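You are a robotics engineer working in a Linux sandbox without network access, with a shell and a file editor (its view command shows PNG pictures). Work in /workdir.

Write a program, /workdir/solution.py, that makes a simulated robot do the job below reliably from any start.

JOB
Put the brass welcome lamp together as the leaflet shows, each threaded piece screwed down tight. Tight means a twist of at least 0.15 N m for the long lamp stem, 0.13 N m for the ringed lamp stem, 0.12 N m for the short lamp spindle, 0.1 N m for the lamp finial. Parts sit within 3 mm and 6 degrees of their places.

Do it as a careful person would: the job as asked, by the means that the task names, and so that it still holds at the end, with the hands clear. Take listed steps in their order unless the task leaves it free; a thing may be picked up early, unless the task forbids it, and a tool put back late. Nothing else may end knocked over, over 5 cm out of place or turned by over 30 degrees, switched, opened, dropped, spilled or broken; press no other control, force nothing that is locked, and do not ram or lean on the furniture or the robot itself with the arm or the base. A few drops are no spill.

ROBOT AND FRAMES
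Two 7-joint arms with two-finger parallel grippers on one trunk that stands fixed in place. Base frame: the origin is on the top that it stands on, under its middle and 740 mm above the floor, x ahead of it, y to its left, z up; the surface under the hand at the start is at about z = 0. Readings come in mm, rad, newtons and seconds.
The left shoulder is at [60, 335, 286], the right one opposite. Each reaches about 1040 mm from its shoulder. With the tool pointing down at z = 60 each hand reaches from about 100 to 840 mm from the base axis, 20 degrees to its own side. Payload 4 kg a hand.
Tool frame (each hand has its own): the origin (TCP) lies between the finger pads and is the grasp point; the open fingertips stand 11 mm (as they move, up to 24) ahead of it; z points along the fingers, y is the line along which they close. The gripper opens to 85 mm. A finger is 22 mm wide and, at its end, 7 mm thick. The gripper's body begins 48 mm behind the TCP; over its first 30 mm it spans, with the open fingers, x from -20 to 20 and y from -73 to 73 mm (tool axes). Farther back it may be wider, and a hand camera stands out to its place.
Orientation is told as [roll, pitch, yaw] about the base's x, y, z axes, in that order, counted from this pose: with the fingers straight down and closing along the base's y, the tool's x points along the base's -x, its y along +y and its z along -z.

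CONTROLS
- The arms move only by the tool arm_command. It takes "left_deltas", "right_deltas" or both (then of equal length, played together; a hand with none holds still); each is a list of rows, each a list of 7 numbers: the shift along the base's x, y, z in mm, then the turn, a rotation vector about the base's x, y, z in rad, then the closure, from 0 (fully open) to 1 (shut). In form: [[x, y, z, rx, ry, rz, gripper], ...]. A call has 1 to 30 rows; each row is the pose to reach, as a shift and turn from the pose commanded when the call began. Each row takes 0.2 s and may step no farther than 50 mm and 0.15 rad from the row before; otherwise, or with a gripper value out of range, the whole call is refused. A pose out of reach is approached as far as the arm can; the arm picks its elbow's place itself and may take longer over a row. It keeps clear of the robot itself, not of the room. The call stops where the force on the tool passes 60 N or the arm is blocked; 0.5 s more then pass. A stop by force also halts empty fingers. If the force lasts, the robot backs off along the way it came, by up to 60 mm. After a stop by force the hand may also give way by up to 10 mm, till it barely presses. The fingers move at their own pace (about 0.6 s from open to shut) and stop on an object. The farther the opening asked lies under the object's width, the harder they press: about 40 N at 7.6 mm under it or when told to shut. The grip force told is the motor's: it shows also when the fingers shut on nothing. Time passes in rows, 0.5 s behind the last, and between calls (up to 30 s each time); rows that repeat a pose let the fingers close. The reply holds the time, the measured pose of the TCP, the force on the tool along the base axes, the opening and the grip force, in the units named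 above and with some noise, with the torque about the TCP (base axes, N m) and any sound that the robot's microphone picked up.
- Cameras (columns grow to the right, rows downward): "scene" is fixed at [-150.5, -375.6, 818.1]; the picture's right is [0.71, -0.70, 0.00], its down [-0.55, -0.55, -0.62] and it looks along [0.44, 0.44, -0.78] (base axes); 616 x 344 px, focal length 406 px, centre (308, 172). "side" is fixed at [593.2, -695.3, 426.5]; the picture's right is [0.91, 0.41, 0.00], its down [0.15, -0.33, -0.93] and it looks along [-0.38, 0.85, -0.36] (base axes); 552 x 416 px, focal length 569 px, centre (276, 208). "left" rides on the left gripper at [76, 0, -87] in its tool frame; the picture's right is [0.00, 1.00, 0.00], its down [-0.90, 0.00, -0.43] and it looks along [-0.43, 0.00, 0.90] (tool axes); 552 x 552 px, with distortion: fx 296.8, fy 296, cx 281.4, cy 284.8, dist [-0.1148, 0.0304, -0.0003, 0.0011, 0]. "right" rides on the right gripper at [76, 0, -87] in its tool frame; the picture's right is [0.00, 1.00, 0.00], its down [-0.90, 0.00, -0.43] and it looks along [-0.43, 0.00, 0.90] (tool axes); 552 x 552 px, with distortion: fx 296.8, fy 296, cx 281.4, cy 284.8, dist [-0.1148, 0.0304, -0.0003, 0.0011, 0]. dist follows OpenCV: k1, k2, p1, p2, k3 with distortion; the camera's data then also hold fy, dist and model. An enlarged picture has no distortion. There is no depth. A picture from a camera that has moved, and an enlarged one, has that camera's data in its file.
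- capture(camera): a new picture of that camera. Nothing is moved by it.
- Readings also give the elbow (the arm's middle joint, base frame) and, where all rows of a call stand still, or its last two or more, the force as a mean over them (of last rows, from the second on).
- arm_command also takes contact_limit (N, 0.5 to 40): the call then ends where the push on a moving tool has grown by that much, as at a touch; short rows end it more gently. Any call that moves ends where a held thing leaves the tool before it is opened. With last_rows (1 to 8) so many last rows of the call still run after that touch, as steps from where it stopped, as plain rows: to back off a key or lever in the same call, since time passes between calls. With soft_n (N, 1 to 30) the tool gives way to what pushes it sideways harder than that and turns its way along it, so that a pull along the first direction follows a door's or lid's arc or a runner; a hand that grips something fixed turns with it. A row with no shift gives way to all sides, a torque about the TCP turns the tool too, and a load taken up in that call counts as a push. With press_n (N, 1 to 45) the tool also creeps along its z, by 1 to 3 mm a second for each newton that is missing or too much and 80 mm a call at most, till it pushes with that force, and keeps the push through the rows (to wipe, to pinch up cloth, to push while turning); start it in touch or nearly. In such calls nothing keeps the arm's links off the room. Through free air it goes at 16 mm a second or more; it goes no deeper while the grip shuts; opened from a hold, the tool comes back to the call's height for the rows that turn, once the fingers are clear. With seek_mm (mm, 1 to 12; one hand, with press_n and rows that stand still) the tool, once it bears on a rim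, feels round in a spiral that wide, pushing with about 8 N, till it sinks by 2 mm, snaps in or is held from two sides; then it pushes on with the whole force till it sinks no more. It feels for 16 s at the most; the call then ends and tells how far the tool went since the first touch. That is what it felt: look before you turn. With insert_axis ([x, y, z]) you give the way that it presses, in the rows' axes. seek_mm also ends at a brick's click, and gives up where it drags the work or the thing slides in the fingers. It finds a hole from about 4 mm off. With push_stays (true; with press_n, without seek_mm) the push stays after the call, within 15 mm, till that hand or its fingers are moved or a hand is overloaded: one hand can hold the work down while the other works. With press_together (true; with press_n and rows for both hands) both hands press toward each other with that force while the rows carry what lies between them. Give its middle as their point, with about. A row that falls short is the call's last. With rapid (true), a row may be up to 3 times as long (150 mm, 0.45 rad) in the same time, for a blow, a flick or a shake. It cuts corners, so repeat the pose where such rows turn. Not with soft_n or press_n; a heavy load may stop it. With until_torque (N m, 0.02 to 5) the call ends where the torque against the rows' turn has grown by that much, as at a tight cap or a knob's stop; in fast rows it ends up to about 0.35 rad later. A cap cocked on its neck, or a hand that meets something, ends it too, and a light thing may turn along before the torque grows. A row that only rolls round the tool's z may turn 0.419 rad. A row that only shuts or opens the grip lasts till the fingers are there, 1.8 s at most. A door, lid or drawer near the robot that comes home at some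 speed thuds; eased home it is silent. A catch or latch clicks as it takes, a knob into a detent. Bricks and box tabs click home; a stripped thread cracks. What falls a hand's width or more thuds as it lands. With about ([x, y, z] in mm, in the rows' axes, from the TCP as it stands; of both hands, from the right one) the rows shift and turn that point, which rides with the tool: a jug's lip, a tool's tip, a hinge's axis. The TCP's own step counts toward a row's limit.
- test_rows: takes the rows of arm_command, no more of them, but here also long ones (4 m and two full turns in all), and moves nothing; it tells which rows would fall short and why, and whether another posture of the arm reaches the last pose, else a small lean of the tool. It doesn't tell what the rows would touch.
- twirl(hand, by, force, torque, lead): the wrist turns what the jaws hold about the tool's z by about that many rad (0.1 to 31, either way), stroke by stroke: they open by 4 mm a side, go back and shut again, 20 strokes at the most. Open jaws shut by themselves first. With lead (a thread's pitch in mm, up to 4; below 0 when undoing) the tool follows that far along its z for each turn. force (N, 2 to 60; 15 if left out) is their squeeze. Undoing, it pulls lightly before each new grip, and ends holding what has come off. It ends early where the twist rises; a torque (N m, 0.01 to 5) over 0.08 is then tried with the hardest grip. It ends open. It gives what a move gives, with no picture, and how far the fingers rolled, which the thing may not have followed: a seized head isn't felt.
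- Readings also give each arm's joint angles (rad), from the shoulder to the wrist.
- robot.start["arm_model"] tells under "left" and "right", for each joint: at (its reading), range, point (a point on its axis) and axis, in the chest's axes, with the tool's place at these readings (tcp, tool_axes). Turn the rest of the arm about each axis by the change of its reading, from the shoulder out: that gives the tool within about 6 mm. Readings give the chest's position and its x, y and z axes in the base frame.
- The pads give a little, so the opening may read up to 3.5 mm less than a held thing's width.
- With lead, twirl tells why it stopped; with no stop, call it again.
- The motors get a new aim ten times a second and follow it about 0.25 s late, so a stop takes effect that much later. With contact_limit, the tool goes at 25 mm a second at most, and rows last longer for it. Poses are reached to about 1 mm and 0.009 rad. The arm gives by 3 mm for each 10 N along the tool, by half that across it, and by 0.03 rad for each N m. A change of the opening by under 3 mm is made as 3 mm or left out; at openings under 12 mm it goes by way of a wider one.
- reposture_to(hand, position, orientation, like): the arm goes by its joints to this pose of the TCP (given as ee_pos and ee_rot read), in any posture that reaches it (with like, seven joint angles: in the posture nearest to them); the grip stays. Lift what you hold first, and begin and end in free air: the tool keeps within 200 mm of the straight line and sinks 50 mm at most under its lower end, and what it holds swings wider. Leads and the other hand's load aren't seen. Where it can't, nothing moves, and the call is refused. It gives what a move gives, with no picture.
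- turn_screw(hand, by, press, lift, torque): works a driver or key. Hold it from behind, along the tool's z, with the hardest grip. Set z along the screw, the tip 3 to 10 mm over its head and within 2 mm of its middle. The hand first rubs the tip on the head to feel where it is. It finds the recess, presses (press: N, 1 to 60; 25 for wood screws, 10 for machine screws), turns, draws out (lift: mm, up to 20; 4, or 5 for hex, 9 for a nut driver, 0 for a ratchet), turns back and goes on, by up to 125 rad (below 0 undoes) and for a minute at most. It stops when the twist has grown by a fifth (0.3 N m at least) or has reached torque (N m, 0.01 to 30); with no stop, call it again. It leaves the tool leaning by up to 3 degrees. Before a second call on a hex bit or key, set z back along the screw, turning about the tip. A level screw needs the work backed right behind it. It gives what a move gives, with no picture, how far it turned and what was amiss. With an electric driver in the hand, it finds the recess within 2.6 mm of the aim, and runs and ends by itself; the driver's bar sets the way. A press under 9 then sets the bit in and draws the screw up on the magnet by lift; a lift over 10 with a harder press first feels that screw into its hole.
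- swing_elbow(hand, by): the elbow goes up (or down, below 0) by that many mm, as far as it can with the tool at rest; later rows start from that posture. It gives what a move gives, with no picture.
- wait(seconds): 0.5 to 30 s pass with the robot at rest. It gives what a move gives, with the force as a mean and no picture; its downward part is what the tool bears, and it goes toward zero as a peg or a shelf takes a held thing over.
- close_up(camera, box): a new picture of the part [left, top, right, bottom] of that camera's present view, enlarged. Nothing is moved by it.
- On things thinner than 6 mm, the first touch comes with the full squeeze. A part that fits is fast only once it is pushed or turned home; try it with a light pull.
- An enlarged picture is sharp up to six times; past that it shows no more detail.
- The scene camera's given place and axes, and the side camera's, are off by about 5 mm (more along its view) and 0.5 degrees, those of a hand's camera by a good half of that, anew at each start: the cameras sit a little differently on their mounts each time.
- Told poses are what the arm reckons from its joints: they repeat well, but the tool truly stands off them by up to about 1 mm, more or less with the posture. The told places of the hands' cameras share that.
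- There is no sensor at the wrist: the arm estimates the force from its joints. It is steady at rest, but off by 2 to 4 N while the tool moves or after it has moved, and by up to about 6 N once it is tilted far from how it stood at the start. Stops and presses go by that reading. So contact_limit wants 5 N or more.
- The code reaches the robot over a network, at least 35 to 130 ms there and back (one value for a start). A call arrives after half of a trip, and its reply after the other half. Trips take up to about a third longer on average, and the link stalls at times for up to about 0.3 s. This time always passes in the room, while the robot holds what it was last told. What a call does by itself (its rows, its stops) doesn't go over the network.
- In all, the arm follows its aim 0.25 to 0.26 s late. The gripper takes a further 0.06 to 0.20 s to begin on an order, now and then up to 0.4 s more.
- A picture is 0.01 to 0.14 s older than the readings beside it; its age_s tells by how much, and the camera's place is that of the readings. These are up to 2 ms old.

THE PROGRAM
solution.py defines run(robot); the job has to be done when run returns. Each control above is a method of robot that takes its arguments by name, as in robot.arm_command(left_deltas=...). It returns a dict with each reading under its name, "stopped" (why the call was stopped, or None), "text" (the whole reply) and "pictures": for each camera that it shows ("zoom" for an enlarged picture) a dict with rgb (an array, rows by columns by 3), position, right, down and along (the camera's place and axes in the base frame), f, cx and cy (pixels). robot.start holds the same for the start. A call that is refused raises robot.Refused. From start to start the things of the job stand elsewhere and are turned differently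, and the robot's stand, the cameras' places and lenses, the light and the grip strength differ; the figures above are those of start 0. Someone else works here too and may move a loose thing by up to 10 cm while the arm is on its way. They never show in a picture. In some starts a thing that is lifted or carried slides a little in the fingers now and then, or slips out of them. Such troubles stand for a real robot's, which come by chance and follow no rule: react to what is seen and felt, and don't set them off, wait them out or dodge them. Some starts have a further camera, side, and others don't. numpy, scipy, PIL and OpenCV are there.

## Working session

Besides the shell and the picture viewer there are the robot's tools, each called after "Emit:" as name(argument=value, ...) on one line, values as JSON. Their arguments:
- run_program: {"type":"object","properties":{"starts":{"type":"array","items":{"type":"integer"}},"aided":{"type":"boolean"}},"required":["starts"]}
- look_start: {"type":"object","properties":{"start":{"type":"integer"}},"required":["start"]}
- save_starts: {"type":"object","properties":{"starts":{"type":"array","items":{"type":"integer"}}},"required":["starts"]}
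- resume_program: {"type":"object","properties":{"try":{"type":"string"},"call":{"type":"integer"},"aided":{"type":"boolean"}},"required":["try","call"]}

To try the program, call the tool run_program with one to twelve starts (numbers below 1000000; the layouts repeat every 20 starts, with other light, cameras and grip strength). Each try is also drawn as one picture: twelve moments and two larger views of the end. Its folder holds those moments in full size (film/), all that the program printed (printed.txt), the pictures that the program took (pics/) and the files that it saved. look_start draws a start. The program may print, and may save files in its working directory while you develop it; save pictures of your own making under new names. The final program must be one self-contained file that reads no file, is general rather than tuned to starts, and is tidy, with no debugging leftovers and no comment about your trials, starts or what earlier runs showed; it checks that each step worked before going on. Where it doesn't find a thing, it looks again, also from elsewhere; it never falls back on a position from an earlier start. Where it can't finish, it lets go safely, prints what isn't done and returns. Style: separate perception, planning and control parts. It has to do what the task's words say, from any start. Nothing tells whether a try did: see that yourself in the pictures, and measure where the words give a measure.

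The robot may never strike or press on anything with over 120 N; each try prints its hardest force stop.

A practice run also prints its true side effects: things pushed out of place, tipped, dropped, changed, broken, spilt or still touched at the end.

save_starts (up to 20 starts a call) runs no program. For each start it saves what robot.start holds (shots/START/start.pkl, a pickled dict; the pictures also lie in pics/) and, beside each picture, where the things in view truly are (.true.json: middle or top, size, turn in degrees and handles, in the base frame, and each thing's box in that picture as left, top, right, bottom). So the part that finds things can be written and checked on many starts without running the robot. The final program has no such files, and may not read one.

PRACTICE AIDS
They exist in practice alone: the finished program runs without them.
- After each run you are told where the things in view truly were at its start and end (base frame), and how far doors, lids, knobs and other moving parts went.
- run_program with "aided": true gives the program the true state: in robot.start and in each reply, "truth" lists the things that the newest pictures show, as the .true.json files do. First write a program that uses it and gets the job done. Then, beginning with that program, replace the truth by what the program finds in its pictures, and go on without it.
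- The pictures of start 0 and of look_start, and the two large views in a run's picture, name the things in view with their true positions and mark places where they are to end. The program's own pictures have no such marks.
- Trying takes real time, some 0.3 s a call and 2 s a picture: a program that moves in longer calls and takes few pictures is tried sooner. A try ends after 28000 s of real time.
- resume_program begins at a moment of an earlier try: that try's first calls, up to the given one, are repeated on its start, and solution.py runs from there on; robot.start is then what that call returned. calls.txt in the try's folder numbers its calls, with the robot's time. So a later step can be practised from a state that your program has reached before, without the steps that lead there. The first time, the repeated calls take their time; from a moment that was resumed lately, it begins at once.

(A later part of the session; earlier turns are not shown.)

```bash
cd /workdir && cat src/d_plan.py src/f_arm.py
```

```text
# --------------------------------------------------------------------------------------------------
# Planning
# --------------------------------------------------------------------------------------------------

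SIDES = {"left": 1, "right": -1}
TOOL_DOWN = np.diag([-1.0, 1.0, -1.0])
UPPER_ARM, FOREARM, WRIST_TO_TOOL = 420.8, 314.3, 309.6
FULL_OPENING = 85.0
TOP_HEIGHT = 350.0          # of the grasp point: the hand and its load pass over anything there
HEADROOM = 22.0             # between the hand with its load and what it passes over


def shoulder(side):
    return np.array([60.0, 330.0 * SIDES[side], 286.0])


def bearing(side, point):
    """The direction in which the point lies from that side's shoulder."""
    return math.atan2(point[1] - shoulder(side)[1], point[0] - shoulder(side)[0])


def tool_pose(side, position, roll=math.pi, tilt=0.0):
    """The hand pointing down at a position, tilted about the line along which it closes.

    Roll counts from the arm's direction: at pi the camera faces away from the shoulder and the
    wrist is in the middle of its range.
    """
    yaw = bearing(side, position) + roll
    return Pose(np.array(position, float), turn(yaw * UP) @ turn((0, tilt, 0)) @ TOOL_DOWN)


def lean_of(axis):
    """The rotation vector that tips the vertical into the given direction."""
    hinge = np.cross(UP, axis)
    return hinge * math.atan2(np.linalg.norm(hinge), axis[2]) / max(np.linalg.norm(hinge), 1e-9)


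def roll_and_lean(side, pose):
    lean = lean_of(-pose.axes[:, 2])
    level = turn(-lean) @ pose.axes @ TOOL_DOWN
    return (math.atan2(level[1, 0], level[0, 0]) - bearing(side, pose.origin)) % (2 * math.pi), lean


def upright_joints(side, pose):
    """The joint angles for a hand that points down with the elbow straight above the arm."""
    out, up = gap(pose.origin, shoulder(side)), pose.origin[2] + WRIST_TO_TOOL - shoulder(side)[2]
    elbow = math.acos((out ** 2 + up ** 2 - UPPER_ARM ** 2 - FOREARM ** 2) / (2 * UPPER_ARM * FOREARM))
    pitch = math.atan2(out, up) - math.atan2(FOREARM * math.sin(elbow), UPPER_ARM + FOREARM * math.cos(elbow))
    sign, roll = SIDES[side], roll_and_lean(side, pose)[0]
    return [-sign * bearing(side, pose.origin), pitch, 0.0, elbow, 0.0, math.pi - pitch - elbow, sign * (math.pi - roll)]


def reach_margin(side, pose):
    """By how much the pose lies within what the arm reaches with ease; below 0 it doesn't."""
    wrist = pose.apply((0, 0, -WRIST_TO_TOOL))
    stretch = np.linalg.norm(wrist - shoulder(side))
    across = -SIDES[side] * min(pose.origin[1], wrist[1], key=lambda y: SIDES[side] * y)
    return min(stretch - 256, 715 - stretch, gap(wrist, shoulder(side)) - 150, 260 - across)


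def sweep(side, start, end, start_roll=None):
    """Close-set poses from start to end, on a curve round the shoulder, within the wrist's range."""
    (roll, lean), (end_roll, end_lean) = roll_and_lean(side, start), roll_and_lean(side, end)
    firsts, lasts = (np.array([gap(pose.origin, shoulder(side)), bearing(side, pose.origin), pose.origin[2], r, *tip])
                     for pose, r, tip in ((start, roll if start_roll is None else start_roll, lean),
                                          (end, end_roll, end_lean)))
    count = 2 + int(gap(start.origin, end.origin) / 15 + abs(lasts[3] - firsts[3]) / 0.15)
    poses = []
    for radius, direction, z, roll, *lean in np.linspace(firsts, lasts, count):
        position = at_height(shoulder(side) + radius * heading(direction), z)
        poses.append(Pose(position, turn(lean) @ tool_pose(side, position, roll).axes))
    return poses


def turn_between(first, second):
    return Rotation.from_matrix(second.axes @ first.axes.T).as_rotvec()


def paced(poses, step):
    """The rows for a way through the poses that sets off and arrives gently."""
    pairs = list(zip(poses, poses[1:]))
    efforts = np.cumsum([0] + [max(np.linalg.norm(b.origin - a.origin) / step,
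                                   np.linalg.norm(turn_between(a, b)) / 0.14, 1e-6) for a, b in pairs])
    if efforts[-1] < 1e-3:
        return []
    times = np.linspace(0, 1, math.ceil(4 / 3 * efforts[-1]) + 1)[1:]
    shares = (2 * np.minimum(times, 0.25) ** 2 + np.clip(times - 0.25, 0, 0.5)
              + 0.125 - 2 * np.minimum(1 - times, 0.25) ** 2) * 4 / 3
    rows = []
    for index in np.interp(shares * efforts[-1], efforts, np.arange(len(poses))):
        whole = min(int(index), len(pairs) - 1)
        (a, b), part = pairs[whole], index - whole
        rows.append(Pose(a.origin + part * (b.origin - a.origin), turn(part * turn_between(a, b)) @ a.axes))
    return rows


def hand_points(opening, held=None):
    """Points in the tool frame all over the outside of the hand, the wrist and what it holds."""
    camera_parts = ((66, 97, -14, 14, -118, -80), (35, 78, -45, 45, -165, -138), (-55, -25, -18, 18, -120, -82))
    points = [(x, y, z) for x0, x1, y0, y1, z0, z1 in hand_boxes(opening) + camera_parts
              for x in np.linspace(x0, x1, 3) for y in np.linspace(y0, y1, int((y1 - y0) / 15) + 2) for z in (z0, z1)]
    points += [radius * heading(angle) + z * UP for angle in RING_ANGLES[::8]
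               for radius, z in ((38, -78), (38, -145), (37, -200), (55, -250), (55, -310))]
    if held:
        points += list(held.rings()[:, ::6].reshape(-1, 3))
    return np.array(points, float)


class Room:
    """The free space over the table, with the given things standing in it."""

    LAYER = 10.0

    def __init__(self, heights, things):
        heights = heights.astype(np.float32)
        circle = np.array([heading(angle) for angle in RING_ANGLES])
        blocks = [rings[lower:lower + 2].reshape(-1, 3) for thing in things
                  for rings in map(Body.rings, thing.bodies) for lower in range(len(rings) - 1)]
        blocks += [at_height(shoulder(side), 345) + 50 * circle for side in SIDES] + [1000 * UP + 35 * circle]
        known = np.zeros_like(heights)
        for block in sorted(blocks, key=lambda block: block[:, 2].max()):
            fill_hull(known, ((block[:, :2] - MAP_CORNER) / CELL)[:, ::-1], block[:, 2].max())
        heights = np.maximum(heights, known)
        self.distances = np.stack([cv2.distanceTransform((heights <= z).astype(np.uint8), cv2.DIST_L2, 5)
                                   for z in np.arange(0, 360, self.LAYER)])

    def clearance(self, points):
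        """How far the points (along the last axis but one) stay from all that reaches up to them."""
        layers = np.clip((points[..., 2] - 4) // self.LAYER, 0, len(self.distances) - 1).astype(int)
        cells = np.round((points[..., :2] - MAP_CORNER) / CELL).astype(int)
        cells = np.clip(cells, 0, np.array(self.distances.shape[1:]) - 1)
        return self.distances[layers, cells[..., 0], cells[..., 1]].min(-1) * CELL - CELL / 2

    def route(self, side, start, goal, points, start_roll):
        """Three legs from start to goal: up, across like a string drawn over what is between, down."""
        poses = sweep(side, start, goal, start_roll)
        lifts = np.arange(0, TOP_HEIGHT + 1, 10.0)
        needed = []
        for pose in poses:
            tried = Pose(at_height(pose.origin, -HEADROOM), pose.axes).apply(points) + lifts[:, None, None] * UP
            room = self.clearance(tried)
            clear = (room >= min(20, room[-1])) & (tried[..., 2].min(1) > 0)
            needed.append(max(lifts[np.argmax(clear)], pose.origin[2]))
        needed = maximum_filter(np.array(needed), 3, mode="nearest")
        taut = needed.copy()
        for first in range(len(poses)):
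            for last in range(first + 2, len(poses)):
                chord = np.linspace(needed[first], needed[last], last - first + 1)
                taut[first:last + 1] = np.maximum(taut[first:last + 1], chord)
        across = [Pose(at_height(pose.origin, z), pose.axes) for pose, z in zip(poses, taut)]
        return [start, across[0]], across, [across[-1], goal]


ROLLS = math.pi + np.arange(-9, 10) * math.pi / 12
TILTS = (0.0, 0.17, -0.17, 0.3, -0.3, 0.45, -0.45, 0.6, -0.6, 0.75, -0.75, 0.9, -0.9)
FINGER_PLAY = 18.0          # how much wider than a piece the fingers open round it
PAD_MIDDLE = 12.0           # ahead of the grasp point


@dataclass(frozen=True)
class Grasp:
    """A way to take a piece: the hand's axes, which are tilted against the piece's own axis."""
    side: str
    axes: np.ndarray
    tilt: float

    def pose(self, body):
        """The tool's pose with the pads at the piece's waist, or as near as the fingertips allow."""
        pose = Pose(body.waist - PAD_MIDDLE * self.axes[:, 2], self.axes)
        width = body.piece.grip_width
        tips = [(x, side * y, fingertip_reach(width)) for x in (-11, 11) for side in (-1, 1)
                for y in (width / 2, (width + FINGER_PLAY) / 2 + 7)]
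        floor = max(1.7, body.waist[2] - 11.5 if body.pose.lean < 0.5 else 0)
        return pose.shifted(max(floor - pose.apply(tips)[:, 2].min(), 0) * UP)

    def viewpoint(self, body):
        """Where the hand stops short of the piece to look at it."""
        pose = self.pose(body)
        back = max(42 - pose.local(body.rings())[..., 2].min(), 45)
        return pose.shifted(-back * self.axes[:, 2])


def ranked_grasps(room, side, body, tilts=(0.0,), least=4.0):
    """The grasps in reach that leave the hand that much room, the most comfortable first."""
    points = hand_points(body.piece.grip_width + FINGER_PLAY)
    tipped = lean_of(body.pose.axes[:, 2])
    level_roll = math.atan2(-tipped[0], tipped[1]) - bearing(side, body.waist) if tipped.any() else 0.0
    ranked = []
    for tilt, roll in product(tilts, level_roll + RING_ANGLES[::5]):
        grasp = Grasp(side, turn(tipped) @ tool_pose(side, body.waist, roll, tilt).axes, tilt)
        if grasp.axes[2, 2] > -math.cos(1.0):
            continue
        pose, viewpoint = grasp.pose(body), grasp.viewpoint(body)
        across, _, ahead = pose.local(body.waist)
        on_pads = abs(across) < 8.5 and ahead < fingertip_reach(body.piece.grip_width) - 2.5
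        off_table = pose.apply(points[points[:, 2] < -40])[:, 2].min() > 8
        strain = abs(roll_and_lean(side, pose)[0] - math.pi)
        if on_pads and off_table and strain < 2.4 and min(reach_margin(side, pose), reach_margin(side, viewpoint)) > 0:
            clearance = min(room.clearance(each.apply(points)) for each in (pose, viewpoint))
            if clearance >= least:
                awkwardness = 4 * strain + 30 * (tilt ** 2 + pose.lean ** 2) + 40 * abs(grasp.axes[2, 1])
                ranked.append((min(clearance, 22) - awkwardness, grasp))
    return [grasp for _, grasp in sorted(ranked, key=lambda entry: -entry[0])]


def building_room(room, side, place):
    """How much room the hand has to put the lamp together at the place; below 0 it can't."""
    def grip(piece):
        return at_height(place, seat_height(piece) + piece.waist + PAD_MIDDLE)

    points = hand_points(50)
    reach = min(reach_margin(side, tool_pose(side, position)) for position in (grip(DISH), grip(FINIAL) + 45 * UP))
    return min(reach, min(room.clearance(tool_pose(side, grip(LONG_STEM), roll).apply(points))
                          for roll in RING_ANGLES[::10]) - 5)


def places_near(point):
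    """Places on the table in front of the robot, the nearest to the point first."""
    places = np.array([(x, y, 0.0) for x in np.arange(160, 561, 20) for y in np.arange(-420, 421, 20)])
    return places[np.argsort(np.linalg.norm(places - at_height(point, 0), axis=1))]


def viewpoints(room, side, place, offsets, rolls, points):
    """Level poses, where there is room, that have the place at one of the offsets in the tool frame."""
    for offset, roll in product(offsets, rolls):
        axes = tool_pose(side, place, roll).axes
        pose = Pose(at_height(place, 0) - axes @ offset, axes)
        in_range = abs(roll_and_lean(side, pose)[0] - math.pi) < 2.5
        if in_range and reach_margin(side, pose) > 0 and room.clearance(pose.apply(points) - 8 * UP) > 10:
            yield pose


def orbit(room, side, place, offsets):
    """Viewpoints on three sides of a place, for each of the offsets; higher up where there is no room."""
    points = hand_points(FULL_OPENING)
    return [pose for roll, offset in product((math.pi - 1.8, math.pi, math.pi + 1.8), offsets)
            for pose in islice(viewpoints(room, side, place, [offset + lift * UP for lift in (0, 60, 120, 180)],
                                          roll + np.array([0, 0.3, -0.3]), points), 1)]


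def carrying_pose(side, held, place, roll):
    """The tool's pose that puts the held piece upright with its bottom at the place."""
    level = tool_pose(side, place, roll).axes
    axes = turn(-lean_of(level @ held.pose.axes[:, 2])) @ level
    return Pose(np.array(place, float) - axes @ held.origin, axes)


# --------------------------------------------------------------------------------------------------
# Control: one arm
# --------------------------------------------------------------------------------------------------

TWIST_MARGIN = 0.15         # N m more than a piece needs to count as tight
EMPTY_OPENING = 2.0         # the fingers have shut on nothing


class Arm:
    """One arm with its gripper and its camera."""

    def __init__(self, robot, side):
        self.robot, self.side = robot, side
        self.calibrated = False
        self.closure = 0.0
        self.held = None                # a Body in the tool frame
        self.reading = robot.start
        self.aim, self.aim_readings = self.pose, 1
        self.camera = Camera.of(robot.start["pictures"][side])
        self.mount = self.pose.inverse() @ self.camera.pose

    def read(self, name):
        return self.reading[f"{self.side}_{name}"]

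    @property
    def pose(self):
        axes = Rotation.from_euler("xyz", self.read("ee_rot")).as_matrix() @ TOOL_DOWN
        return Pose(np.array(self.read("ee_pos"), float), axes)

    @property
    def opening(self):
        return float(self.read("grip_width"))

    @property
    def roll(self):
        """The hand's roll, in the turn that the wrist joint is really in."""
        by_joint = math.pi - SIDES[self.side] * self.read("joint angles")[6]
        return by_joint + wrap(roll_and_lean(self.side, self.aim)[0] - by_joint)

    @property
    def load(self):
        return Body(self.held.piece, self.pose @ self.held.pose) if self.held else None

    @property
    def doubt(self):
        """How far the height and the lean of a standing thing may seem off in this arm's pictures."""
        return (0.5, 0.002) if self.calibrated else (4.0, 0.012)

    def _note(self, reply, aim=None):
        """Takes a reply's readings. The aim is known as the running mean of the poses reached."""
        self.reading = reply
        if aim is None or np.linalg.norm(self.pose.origin - aim.origin) > 4:
            self.aim, self.aim_readings = self.pose, 1
            return reply
        self.aim_readings = min(self.aim_readings + 1, 8)
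        self.aim = Pose(aim.origin + (self.pose.origin - aim.origin) / self.aim_readings,
                        turn(turn_between(aim, self.pose) / self.aim_readings) @ aim.axes)
        return reply

    def _rows(self, poses):
        return [[*(pose.origin - self.aim.origin).tolist(), *turn_between(self.aim, pose).tolist(), self.closure]
                for pose in poses]

    def _command(self, poses, **options):
        """Plays the poses in one call, and tells why it stopped early, if it did."""
        reply = self.robot.arm_command(**{f"{self.side}_deltas": self._rows(poses)}, **options)
        stopped = reply["stopped"] or ("out of reach" if "out of reach" in reply["text"] else None)
        self._note(reply, None if stopped else poses[-1])
        if self.held and self.closure == 1 and self.opening < EMPTY_OPENING:
            load, self.held = self.load, None
            raise Drop(load)
        return stopped

    def _paced(self, legs):
        return [row for leg in legs for row in paced(leg, 30.0 if self.held else 45.0)] + [legs[-1][-1]]

    def follow(self, *legs):
        """Runs through each leg's poses, slowing down between the legs."""
        rows = self._paced(legs)
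        while rows:
            turned = np.cumsum([np.linalg.norm(turn_between(a, b)) for a, b in zip([self.aim] + rows, rows[:30])])
            count = int(np.searchsorted(turned, 3.0))
            stopped = self._command(rows[:count])
            if stopped:
                raise Trouble(f"the {self.side} arm stopped on its way: {stopped}")
            rows = rows[count:]

    def move(self, goal):
        self.follow([self.aim, goal])

    def back_off(self, distance):
        self.move(self.aim.shifted(-distance * self.aim.axes[:, 2]))

    def can_follow(self, *legs):
        rows = self._paced(legs)
        chosen = rows[::-math.ceil(len(rows) / 28)][::-1]
        return "fall short" not in self.robot.test_rows(**{f"{self.side}_deltas": self._rows(chosen)})["text"]

    def settle(self, goal, slack=0.25):
        """Brings the tool to the goal's x and y more closely than a plain move does."""
        self.move(goal)
        for _ in range(4):
            error = at_height(self.pose.origin - goal.origin, 0)
            if np.linalg.norm(error) < slack:
                break
            self.move(self.aim.shifted(-0.6 * error))

    def feel_to(self, goal, limit, step=4.0):
        """Goes straight to the goal unless it touches something first. Tells whether it touched."""
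        while True:
            start = self.aim.origin
            count = max(1, math.ceil(np.linalg.norm(goal.origin - start) / step))
            poses = [Pose(start + (goal.origin - start) * (k + 1) / count, goal.axes) for k in range(min(count, 30))]
            if self._command(poses, contact_limit=limit):
                return True
            if count <= 30:
                return False

    def set_opening(self, opening):
        self.closure = float(np.clip(1 - opening / FULL_OPENING, 0, 1))
        self._command([self.aim] * 2)

    def stand_upright(self, pose):
        """Goes to the pose by the joints, with the elbow straight above the arm."""
        orientation = Rotation.from_matrix(pose.axes @ TOOL_DOWN).as_euler("xyz")
        self._note(self.robot.reposture_to(hand=self.side, position=pose.origin.tolist(),
                                           orientation=orientation.tolist(), like=upright_joints(self.side, pose)))

    def raise_elbow(self):
        """Brings the elbow back up when it has wandered far to one side."""
        if abs(self.read("joint angles")[2]) > 0.6:
            top = shoulder(self.side)[2] + UPPER_ARM * math.cos(upright_joints(self.side, self.aim)[1])
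            rise = top - self.read("elbow")[2] - 4
            if rise > 5:
                self._note(self.robot.swing_elbow(hand=self.side, by=float(rise)))

    def twirl(self, angle, piece):
        """Screws the piece between the fingers down, or up. Tells how far they rolled and why they stopped."""
        self.held = None
        options = {"torque": piece.twist + TWIST_MARGIN} if angle > 0 else {}
        reply = self._note(self.robot.twirl(hand=self.side, by=angle, force=15 if angle > 0 else 40,
                                            lead=math.copysign(piece.lead, angle), **options))
        self.closure = float(np.clip(1 - self.opening / FULL_OPENING, 0, 1))
        return float(reply["fingers rolled"]), reply["stopped"]

    def look(self):
        picture = self.robot.capture(camera=self.side)["pictures"][self.side]
        return View(picture, self.pose, self.opening, self.mount, self.load)

    def look_closely(self, bodies, margin=8.0, past_load=True):
        """An enlarged picture of where the bodies are thought to be."""
        camera = self.camera.at(self.pose @ self.mount)
        pixels = np.vstack([camera.project(body.rings()).reshape(-1, 2) for body in bodies])
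        low, high = np.clip(pixels.min(0), 0, PICTURE_SIZE), np.clip(pixels.max(0), 0, PICTURE_SIZE)
        half = int(np.clip((high - low).max() / 2 + margin * camera.pixels_per_mm(bodies[-1].origin), 46, 276))
        column, row = np.clip((low + high) / 2, half, PICTURE_SIZE - half).astype(int).tolist()
        reply = self.robot.close_up(camera=self.side, box=[column - half, row - half, column + half, row + half])
        return View(reply["pictures"]["zoom"], self.pose, self.opening, self.mount, self.load if past_load else None)
```

```bash
cd /workdir && cat src/g_job.py
```

```text
# --------------------------------------------------------------------------------------------------
# Control: getting about and looking
# --------------------------------------------------------------------------------------------------

PARKING = (290.0, 400.0, 400.0)     # for the left hand; the right one's is its mirror image
SURVEY = ((180, 160), (300, 330), (430, 200), (530, 60))
FURTHER_SURVEY = ((300, 40), (200, -40), (420, -20), (480, 360), (230, 450), (300, 180))


def mirrored(side, point):
    return np.array([point[0], SIDES[side] * point[1], point[2]], float)


class Bench:
    """The two arms, what is known of the table, and the ways to find out more."""

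    def __init__(self, robot):
        self.arms = {side: Arm(robot, side) for side in SIDES}
        self.active = None
        self.heights = np.full(CELLS.shape[:2], UNSEEN_HEIGHT)
        self.things = {}                # as last seen, by their lowest piece
        self.missing = set(PIECES)      # those that have yet to be found, or found again

    @property
    def lamp(self):
        return self.things[FOOT]

    @property
    def known(self):
        return [thing for key, thing in self.things.items() if key not in self.missing]

    def room(self, *without):
        return Room(self.heights, [thing for key, thing in self.things.items() if key not in without])

    def found(self, thing):
        self.things[thing.pieces[0]] = thing
        self.missing.discard(thing.pieces[0])

    def lose(self, key, why):
        self.missing.add(key)
        return Trouble(f"the {key.name} {why}")

    def note_fall(self, body):
        """A piece has fallen from where the body is, and may have hit the things near it."""
        self.things[body.piece] = Thing((body.piece,), body.pose).standing()
        self.missing |= {key for key, thing in self.things.items() if gap(thing.place, body.origin) < 150}

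    def get_ready(self):
        for arm in self.arms.values():
            arm.move(arm.aim.shifted(max(380 - arm.aim.origin[2], 0) * UP))
        for side in sorted(SIDES, key=lambda side: -SIDES[side] * self.arms[side].aim.origin[1]):
            self.arms[side].stand_upright(tool_pose(side, mirrored(side, PARKING)))

    def route(self, arm, goal, room):
        return room.route(arm.side, arm.aim, goal, hand_points(arm.opening, arm.held), arm.roll)

    def travel(self, arm, goals):
        """Goes to the first of the goals that the arm can get to, and tells its index (or None)."""
        room = self.room()
        for index, goal in enumerate(goals):
            legs = self.route(arm, goal, room)
            if arm.can_follow(*legs):
                arm.follow(*legs)
                return index
        return None

    def park(self):
        """Takes the working arm out of the way and sets its elbow straight."""
        if self.active:
            arm = self.active
            parking = tool_pose(arm.side, mirrored(arm.side, PARKING))
            if self.travel(arm, [parking]) is None:
                arm.move(arm.aim.shifted(max(TOP_HEIGHT - arm.aim.origin[2], 0) * UP))
            arm.stand_upright(parking)
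            self.active = None

    def use(self, side):
        """The arm of that side, with the other one out of its way."""
        if self.active is not self.arms[side]:
            self.park()
            self.active = self.arms[side]
        return self.active

    def spot(self, arm, key, reach=8.0):
        """Measures anew where a thing rests that is in view of the arm's camera."""
        expected = self.things[key]
        view = arm.look_closely(expected.bodies, reach + 4)
        thing, fit = locate([view], expected, arm.doubt, reach)
        if not fit.good:
            raise self.lose(key, "is not where it was")
        self.found(thing.standing() if expected.upright else thing)
        return view

    def calibrate(self, side):
        """Finds how a hand's camera truly sits, by looking at one thing from all sides."""
        arm, room = self.use(side), self.room()

        def stations(thing):
            low = max(thing.height + 50, 115)
            return orbit(room, side, thing.place, np.array([(76, 0, low), (-10, 0, low), (20, 0, min(low + 130, 380))]))

        def merit(thing):
            comfort = min(reach_margin(side, tool_pose(side, thing.place + 115 * UP)), gap(thing.place, (0, 0)) - 130, 90)
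            return len(stations(thing)) + comfort / 30 + 1.5 * (thing.pieces == (FOOT,)) + thing.pieces[0].radius / 50

        arm.set_opening(FULL_OPENING)
        for target in sorted((thing for thing in self.known if thing.upright), key=merit, reverse=True):
            key, views = target.pieces[0], []
            for pose in stations(target):
                if self.travel(arm, [pose]) is not None:
                    views.append(self.spot(arm, key, 14.0))
            if len(views) >= 7:
                mount, thing, fit = find_mount(views, arm.mount, self.things[key])
                if fit.support > 0.5:
                    arm.mount, arm.calibrated = mount, True
                    return self.found(thing)
        raise Trouble(f"the {side} camera could not be calibrated")

    def ready_arm(self, side):
        if not self.arms[side].calibrated:
            self.calibrate(side)
        return self.use(side)

    def recognise(self, arm, guesses):
        """Takes a closer look, and notes the one of the guessed things that is clearly there."""
        close = arm.look_closely([body for thing in guesses for body in thing.bodies], 12.0)
        (thing, fit), *others = sorted((locate([close], guess, arm.doubt) for guess in guesses),
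                                       key=lambda entry: -entry[1].support)
        clear = fit.good and fit.support > 0.6 and all(other.support < fit.support - 0.15 for _, other in others)
        if clear:
            self.found(thing.standing())
        return clear

    def look_around(self, arm):
        """Looks for standing things. Tells the wide view, and the places of brass that is none of them."""
        wide = arm.look()
        for thing in [thing for key, thing in self.things.items() if key in self.missing and thing.upright]:
            shown = covered(wide, thing)
            if np.count_nonzero(shown & (wide.brassiness > BRASS_LEVEL)) > 0.6 * np.count_nonzero(shown):
                self.recognise(arm, [thing])
        candidates = [self.things.get(key, Thing((key,))).standing() for key in PIECES
                      if key in self.things or key in self.missing]
        rest, strays = wide.without(self.known), []
        for patch, place in brass_patches(rest):
            laid = sorted((lay_over(rest, patch, thing) for thing in candidates), key=lambda entry: -entry[1])
            guesses = [thing for thing, share in laid if share > max(0.55, laid[0][1] - 0.2)]
            if not (guesses and self.recognise(arm, guesses)):
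                strays.append(place)
        return wide, strays

    def study(self, place):
        """Looks from several sides at brass that doesn't stand like a piece, to see if one has fallen there."""
        room = self.room()
        plans = {side: orbit(room, side, place, np.array([(76, 0, 130), (10, 0, 130)])) for side in SIDES}
        side = max(SIDES, key=lambda side: len(plans[side]) + 2.5 * (self.arms[side] is self.active))
        if len(plans[side]) < 2:
            return
        arm, views = self.ready_arm(side), []
        arm.set_opening(FULL_OPENING)
        for pose in plans[side]:
            if self.travel(arm, [pose]) is not None:
                views.append(arm.look_closely([Body(FOOT, Pose(at_height(place, 0)))], 12.0).without(self.known))
        pieces = [key for key in self.missing if len(self.things.get(key, Thing((key,))).pieces) == 1]
        thing = identify(views, place, pieces) if len(views) > 1 else None
        if thing:
            self.found(thing.standing() if thing.upright else thing)

    def lookouts(self, whole_table):
        """The hands and their places for a search: over where things were lost, then all over."""
        sides = sorted(SIDES, key=lambda side: self.arms[side] is not self.active)
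        lost = [thing.place for key, thing in self.things.items() if key in self.missing]
        near = [(side, at_height(place - back * heading(bearing(side, place)), 320))
                for side, place, back in product(sides, [] if whole_table else lost[:3], (30, -50))]
        far = [(side, mirrored(side, (x, y, TOP_HEIGHT)))
               for spots, order in ((SURVEY, sides), (FURTHER_SURVEY, sides[::-1])) for side in order for x, y in spots]
        poses = [(side, tool_pose(side, position, math.pi - bearing(side, position))) for side, position in near + far]
        return [(side, pose) for side, pose in poses if reach_margin(side, pose) > 0]

    def search(self, whole_table=False):
        """Looks from above until all missing things are found, and maps the table on the way."""
        least = 2 * len(SURVEY) if whole_table else 0
        views, studied = [], []
        for side, pose in self.lookouts(whole_table):
            if not self.missing and len(views) >= least:
                break
            if self.travel(self.use(side), [pose]) is None:
                continue
            wide, strays = self.look_around(self.active)
            views.append(wide)
            if len(views) >= least:
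                self.heights = np.minimum.reduce([self.heights] + [free_heights(view, self.known) for view in views[-max(least, 1):]])
                bare = Room(self.heights, [])
                for place in strays:
                    new = bare.clearance(at_height(place, 0)[None]) > 4 and all(gap(place, old) > 25 for old in studied)
                    if self.missing and new:
                        studied.append(place)
                        self.study(place)
        if self.missing:
            raise Trouble("not found: " + ", ".join(key.name for key in PIECES if key in self.missing))
```

```bash
cd /workdir && cat tmp/src_014/g_job.py
```

```text
# --------------------------------------------------------------------------------------------------
# Control: the job
# --------------------------------------------------------------------------------------------------

PARKING = (290.0, 400.0, 400.0)     # for the left hand; the right one's is its mirror image
SURVEY = ((180, 160), (300, 330), (430, 200), (530, 60))
FURTHER_SURVEY = ((300, 40), (200, -40), (420, -20), (480, 360), (230, 450), (300, 180))
ATTEMPTS = 6


def mirrored(side, point):
    return np.array([point[0], SIDES[side] * point[1], point[2]], float)


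class Job:
    """What is known of the table, and the steps that put the lamp together."""

    def __init__(self, robot):
        self.robot = robot
        self.arms = {side: Arm(robot, side) for side in SIDES}
        self.active = None
        self.heights = np.full(CELLS.shape[:2], UNSEEN_HEIGHT)
        self.things = {piece: Thing((piece,), np.zeros(3)) for piece in PIECES}     # by their lowest piece
        self.missing = set(PIECES)
        self.last_seen = {}
        self.finished = [FOOT]

    # ---- what stands where

    @property
    def lamp(self):
        return self.things[FOOT]

    def known(self, *without):
        return [thing for key, thing in self.things.items() if key not in self.missing and key not in without]

    def room(self, *without):
        return Room(self.heights, self.known(*without))

    def lose(self, key, why):
        self.missing.add(key)
        return Trouble(f"the {key.name} {why}")

    def found(self, thing):
        key = thing.pieces[0]
        self.things[key] = thing
        self.last_seen[key] = thing.place
        self.missing.discard(key)

    # ---- getting about

    def get_ready(self):
        for arm in self.arms.values():
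            arm.move(arm.aim.shifted(max(380 - arm.aim.origin[2], 0) * UP))
        for side in sorted(SIDES, key=lambda side: -SIDES[side] * self.arms[side].aim.origin[1]):
            self.arms[side].stand_upright(tool_pose(side, mirrored(side, PARKING)))

    def route(self, arm, goal, room=None):
        points = hand_points(arm.opening, arm.held)
        return (room or self.room()).route(arm.side, arm.aim, goal, points, arm.roll)

    def park(self):
        if self.active:
            self.active.follow(*self.route(self.active, tool_pose(self.active.side, mirrored(self.active.side, PARKING))))
            self.active.raise_elbow()
            self.active = None

    def use(self, side):
        """The arm of that side, with the other one out of its way."""
        if self.active is not self.arms[side]:
            self.park()
            self.active = self.arms[side]
        return self.active

    def travel(self, arm, goals):
        """Goes to the first of the goals that the arm can get to, and tells its index (or None)."""
        room = self.room()
        for index, goal in enumerate(goals):
            legs = self.route(arm, goal, room)
            if arm.can_follow(*legs):
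                arm.follow(*legs)
                arm.raise_elbow()
                return index
        return None

    # ---- looking

    def look_around(self, arm):
        """Takes a wide picture, and a closer look at each patch of brass that is not yet known."""
        wide = arm.look()
        for patch in brass_patches(wide, self.known()):
            guesses = sorted((lay_over(wide, patch, thing) for thing in self.things.values()), key=lambda g: -g[1])
            guesses = [thing for thing, overlap in guesses if overlap > max(0.55, guesses[0][1] - 0.2)]
            if not guesses:
                continue
            close = arm.look_closely([body for thing in guesses for body in thing.bodies])
            doubt = 1.0 if arm.calibrated else 4.0
            (thing, fit), *others = sorted((locate(close, thing, doubt) for thing in guesses), key=lambda f: -f[1].support)
            if fit.good and fit.support > 0.6 and all(other.support < fit.support - 0.15 for _, other in others):
                self.found(thing)
        return wide

    def search(self, wanted, whole_table=False):
        """Looks from above until the wanted things are found: where they last stood, then all over."""
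        sides = sorted(SIDES, key=lambda side: self.arms[side] is not self.active)
        stations = []
        for place in (self.last_seen[key] for key in wanted if key in self.last_seen):
            for side in sides:
                toward = heading(bearing(side, place))
                stations += [(side, at_height(place - back * toward, 320)) for back in (30, -40)]
        first = [(side, mirrored(side, (x, y, TOP_HEIGHT))) for side in sides for x, y in SURVEY]
        stations += first + [(side, mirrored(side, (x, y, TOP_HEIGHT))) for side in sides[::-1] for x, y in FURTHER_SURVEY]
        views = []
        for side, position in stations:
            if not self.missing & set(wanted) and (not whole_table or len(views) >= len(first)):
                break
            pose = tool_pose(side, position, math.pi - bearing(side, position))
            if reach_margin(side, pose) > 0 and self.travel(self.use(side), [pose]) is not None:
                views.append(self.look_around(self.active))
        for view in views:
            self.heights = np.minimum(self.heights, free_heights(view, self.known()))
        if self.missing & set(wanted):
            raise Trouble("not found: " + ", ".join(key.name for key in wanted if key in self.missing))

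    def spot(self, arm, key, reach=8.0):
        """Measures anew where a thing stands that is in view of the arm's camera."""
        view = arm.look_closely(self.things[key].bodies, reach + 4)
        thing, fit = locate(view, self.things[key], 0.5 if arm.calibrated else 4.0, reach)
        if not fit.good:
            raise self.lose(key, "is not where it was")
        self.found(thing)
        return view

    def calibrate(self, side):
        """Finds the error of a hand camera's told pose by looking at one thing from all sides."""
        room, points = self.room(), hand_points(FULL_OPENING)

        def stations(thing):
            low = max(thing.height + 50, 115)
            return [pose for roll in (math.pi - 2.1, math.pi, math.pi + 2.1)
                    for ahead, height in ((76, low), (-10, low), (20, min(low + 145, 380)))
                    for pose in islice(viewpoints(room, side, thing, ahead, height,
                                                  roll + np.array([0, 0.3, -0.3, 0.6, -0.6]), points), 1)]

        plans = {thing.pieces[0]: stations(thing) for thing in self.known()}
        key = max(plans, key=lambda key: len(plans[key]) + 2.5 * (key is FOOT) + key.radius / 50)
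        arm, views = self.use(side), []
        arm.set_opening(FULL_OPENING)
        for pose in plans[key]:
            if self.travel(arm, [pose]) is not None:
                views.append(self.spot(arm, key, 12.0))
        if len(views) < 5:
            raise Trouble(f"the {side} camera has too few views to be calibrated")
        mount, thing, fit = find_mount(views, arm.mount, self.things[key])
        if fit.support < 0.5:
            raise Trouble(f"the {side} camera could not be calibrated")
        arm.mount, arm.calibrated = mount, True
        self.found(thing)

    def check_hold(self, arm):
        """Measures anew how the piece sits in the hand."""
        held, fit = find_hold(arm.look_closely([arm.load], 10.0, past_load=False), arm.held)
        if not fit.good:
            raise Trouble(f"the {held.piece.name} is not seen in the hand")
        arm.held = held

    # ---- handling

    def pick_up(self, grasps):
        """Takes a standing piece with the first of the grasps that the arm can get to."""
        piece, arm = grasps[0].piece, self.use(grasps[0].side)
        arm.set_opening(FULL_OPENING)
        room, place = self.room(), self.things[piece].place
        grasp = next((grasp for grasp in grasps
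                      if arm.can_follow(*self.route(arm, grasp.viewpoint(place), room),
                                        [grasp.viewpoint(place), grasp.pose(place)])), None)
        if grasp is None or self.travel(arm, [grasp.viewpoint(place)]) is None:
            raise Trouble(f"the {piece.name} is out of reach")
        self.spot(arm, piece)
        place = self.things[piece].place
        arm.set_opening(piece.grip_width + FINGER_PLAY)
        arm.move(grasp.viewpoint(place))
        try:
            if arm.feel_to(grasp.pose(place), 8.0):
                raise self.lose(piece, "or something near it is in the fingers' way")
            self.spot(arm, piece, 3.0)
            arm.settle(grasp.pose(self.things[piece].place), 0.45)
            arm.set_opening(0)
            if abs(arm.opening - piece.grip_width + 0.8) > 3:
                raise self.lose(piece, "was not gripped")
        except Trouble:
            arm.set_opening(piece.grip_width + FINGER_PLAY)
            arm.move(grasp.viewpoint(place))
            raise
        stood = arm.pose.inverse() @ self.things[piece].bodies[0].pose
        arm.held = Body(piece, stood.shifted((0, -stood.origin[1], 0)))
        self.missing.add(piece)
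        arm.move(arm.aim.shifted(25 * UP))
        return grasp

    def put_down(self, arm, places):
        """Stands the held piece on the table, at the first of the (place, roll) that it can get to."""
        piece = arm.held.piece
        index = self.travel(arm, (carrying_pose(arm.side, arm.held, place + 25 * UP, roll) for place, roll in places))
        if index is None:
            raise Trouble(f"there is nowhere to put the {piece.name}")
        place, roll = places[index]
        self.check_hold(arm)
        arm.move(carrying_pose(arm.side, arm.held, place + 12 * UP, roll))
        arm.feel_to(carrying_pose(arm.side, arm.held, place - 3 * UP, roll), 6.0, 2.0)
        self.let_go(arm)

    def let_go(self, arm):
        """Opens the hand round the piece that now stands, and draws it up."""
        load = arm.load
        arm.set_opening(load.piece.grip_width + FINGER_PLAY)
        arm.held = None
        spin = math.atan2(load.pose.axes[1, 0], load.pose.axes[0, 0])
        self.found(Thing((load.piece,), at_height(load.origin, 0), spin))
        arm.move(arm.aim.shifted((load.origin[2] + load.piece.height + 42 - arm.aim.origin[2]) * UP))

    def builders(self, place):
        """The sides whose hands can put the lamp together at the place."""
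        room = Room(self.heights, [])
        return [side for side in SIDES if building_room(room, side, place) >= 0]

    def room_at_turn(self, piece):
        """The room round the piece when its turn has come."""
        later = [thing for thing in self.known(FOOT) if PIECES.index(thing.pieces[0]) > PIECES.index(piece)]
        return Room(self.heights, later + [Thing(PIECES[:PIECES.index(piece)], self.lamp.place)])

    def relocate(self, piece, suits):
        """Moves a piece to the nearest free place for which suits(place) holds."""
        room, place = self.room(piece), self.things[piece].place
        ways = [ranked_grasps(room, side, piece, place, TILTS, least) for least in (8.0, 0.0) for side in SIDES]
        for grasps in sorted(filter(None, ways[:2] if any(ways[:2]) else ways), key=lambda g: abs(g[0].tilt)):
            side = grasps[0].side
            grasps = [grasp for grasp in grasps if grasp.tilt == grasps[0].tilt]
            targets = list(islice(((spot, grasp.roll) for spot in places_near(place, 700)
                                   if room.clearance(spot[None]) > piece.radius + 25 and suits(spot)
                                   for grasp in ranked_grasps(room, side, piece, spot, [grasps[0].tilt], 12.0)[:1]), 8))
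            if targets:
                if not self.arms[side].calibrated:
                    self.calibrate(side)
                self.pick_up(grasps)
                return self.put_down(self.active, targets)
        raise Trouble(f"the {piece.name} cannot be brought within reach")

    def make_room(self):
        """Moves the pieces that will be out of reach, or too near the lamp, when their turn comes."""
        if not self.builders(self.lamp.place) and len(self.lamp.pieces) == 1:
            bare = Room(self.heights, [])
            self.relocate(FOOT, lambda spot: max(building_room(bare, side, spot) for side in SIDES) > 15)
        sides = self.builders(self.lamp.place)
        if not sides:
            raise Trouble("neither hand can work where the lamp stands")
        for piece in [thing.pieces[0] for thing in self.known(FOOT)]:
            room = self.room_at_turn(piece)

            def suits(spot, least=15.0):
                return (gap(spot, self.lamp.place) > DISH.radius + piece.radius + least
                        and any(ranked_grasps(room, side, piece, spot, least=least) for side in sides))

            if not suits(self.things[piece].place, 6.0):
                self.relocate(piece, suits)

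    def fetch(self, piece):
        """Takes the piece up with a hand that can put it on the lamp."""
        room, place, bare = self.room(piece), self.things[piece].place, Room(self.heights, [])
        ways = filter(None, (ranked_grasps(room, side, piece, place) for side in self.builders(self.lamp.place)))
        grasps = max(ways, default=None,
                     key=lambda way: (self.arms[way[0].side].calibrated, self.arms[way[0].side] is self.active,
                                      building_room(bare, way[0].side, self.lamp.place)))
        if grasps is None:
            raise Trouble(f"the {piece.name} is out of reach")
        if not self.arms[grasps[0].side].calibrated:
            self.calibrate(grasps[0].side)
        self.pick_up(grasps)
        return self.active

    def put_on(self, arm):
        """Lowers the held piece onto the lamp's stud, as far as it goes without turning."""
        piece, tip = arm.held.piece, self.lamp.height
        seat = seat_height(piece)
        rest = tip - 1.5 if piece.lead else seat + 1.5
        rolls = sorted(ROLLS, key=lambda roll: abs(roll - math.pi))
        for _ in range(3):
            height = max(tip + 22, 95) + piece.grip_height
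            stations = list(viewpoints(self.room(), arm.side, self.lamp, 76, height, rolls, hand_points(50, arm.held)))
            stations += viewpoints(self.room(), arm.side, self.lamp, 35, height, rolls, hand_points(50, arm.held))
            if self.travel(arm, stations) is None:
                raise Trouble("the lamp is out of reach")
            self.spot(arm, FOOT)
            self.check_hold(arm)
            roll = roll_and_lean(arm.side, Pose(self.lamp.place, arm.aim.axes))[0]

            def over(z):
                return carrying_pose(arm.side, arm.held, at_height(self.lamp.place, z), roll)

            arm.follow([arm.aim, over(arm.load.origin[2])], [over(arm.load.origin[2]), over(tip + 10)])
            arm.settle(over(tip + 2.5))
            arm.feel_to(arm.aim.shifted((seat - tip - 6) * UP), 10.0, 2.0)
            print("DEV depth", piece.name, np.round(arm.load.origin - at_height(self.lamp.place, seat), 2), arm.read("contact_force"))
            if arm.load.origin[2] < rest:
                return
            arm.move(arm.aim.shifted((tip + 22 - arm.load.origin[2]) * UP))
        raise Trouble(f"the {piece.name} does not go onto the stud")

    def stacked(self, arm):
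        """Notes that the held piece now belongs to the lamp."""
        load = arm.load
        spin = math.atan2(load.pose.axes[1, 0], load.pose.axes[0, 0]) if load.piece is BOWL else self.lamp.spin
        self.things[FOOT] = Thing(self.lamp.pieces + (load.piece,), self.lamp.place, spin)
        del self.things[load.piece]
        self.missing.discard(load.piece)

    def tighten(self, arm):
        """Screws the lamp's top piece down until it holds against the tightening torque twice."""
        piece, total, tight = self.lamp.pieces[-1], 0.0, 0
        while total < 75:
            rolled, stopped = arm.twirl(2.0 if tight else 7.0, piece)
            print("DEV twirl", rolled, stopped, np.round(arm.pose.origin - at_height(self.lamp.place, seat_height(piece)), 1), np.round(roll_and_lean(arm.side, arm.pose)[1], 3), round(arm.roll, 2), arm.read("joint angles")[2])
            if stopped and "torque" not in stopped:
                break
            total += max(abs(rolled), 1.0)
            tight = tight + 1 if stopped and (not tight or abs(rolled) < 0.5) else int(bool(stopped))
            if tight == 2:
                return
            roll = arm.roll if abs(arm.roll - math.pi) < 1 else math.pi + 0.7
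            arm.follow(sweep(arm.side, arm.aim, tool_pose(arm.side, at_height(self.lamp.place, arm.aim.origin[2]), roll), arm.roll))
        raise Trouble(f"the {piece.name} does not come tight")

    def inspect(self, arm):
        """Looks at the lamp from the side and tells how far its top piece stands above its seat."""
        arm.move(arm.aim.shifted(max(self.lamp.height + 42 - arm.aim.origin[2], 0) * UP))
        arm.set_opening(FULL_OPENING)
        rolls = sorted(ROLLS, key=lambda roll: abs(roll - arm.roll))
        height = max(self.lamp.height + 42, 105)
        for ahead in (-95, -60):
            stations = list(viewpoints(self.room(), arm.side, self.lamp, ahead, height, rolls, hand_points(FULL_OPENING)))
            for _ in range(2):
                index = self.travel(arm, stations)
                if index is None:
                    break
                rise, lean, fit = find_seating(arm.look_closely(self.lamp.bodies), self.lamp)
                print("DEV seat", np.round(fit.values - [*self.lamp.place, self.lamp.spin, 0, 0, 0], 3), round(fit.support, 2), round(fit.agreement, 2), fit.points)
                if fit.good:
                    self.found(self.lamp.at(at_height(fit.values, 0), fit.values[3]))
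                    return rise, lean
                stations = [pose for pose in stations[index:] if np.linalg.norm(turn_between(pose, arm.aim)) > 0.9]
        raise Trouble(f"the {self.lamp.pieces[-1].name} is not seen on the lamp")

    def add(self, piece):
        """One step of the leaflet."""
        self.search([key for key in self.things if key in self.missing])
        self.make_room()
        arm = self.fetch(piece)
        self.put_on(arm)
        self.stacked(arm)
        if piece.lead:
            self.tighten(arm)
        else:
            arm.set_opening(piece.grip_width + FINGER_PLAY)
            arm.held = None
        rise, lean = self.inspect(arm)

    def recover(self):
        arm = self.active
        if arm and arm.held:
            piece = arm.held.piece
            room = self.room()
            places = list(islice(((spot, grasp.roll) for spot in places_near(self.last_seen[piece])
                                  if room.clearance(spot[None]) > piece.radius + 25
                                  for grasp in ranked_grasps(room, arm.side, piece, spot, least=12.0)[:1]), 8))
            self.put_down(arm, places)

    def build(self):
        self.get_ready()
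        self.search(PIECES, whole_table=True)
        for piece in PIECES[1:]:
            for attempt in range(ATTEMPTS):
                try:
                    self.add(piece)
                    self.finished.append(piece)
                    break
                except Trouble as trouble:
                    print(f"{piece.name}: {trouble}")
                    if piece in self.lamp.pieces:
                        break
                    self.recover()
            else:
                break
        self.park()


def run(robot):
    Job(robot).build()
```

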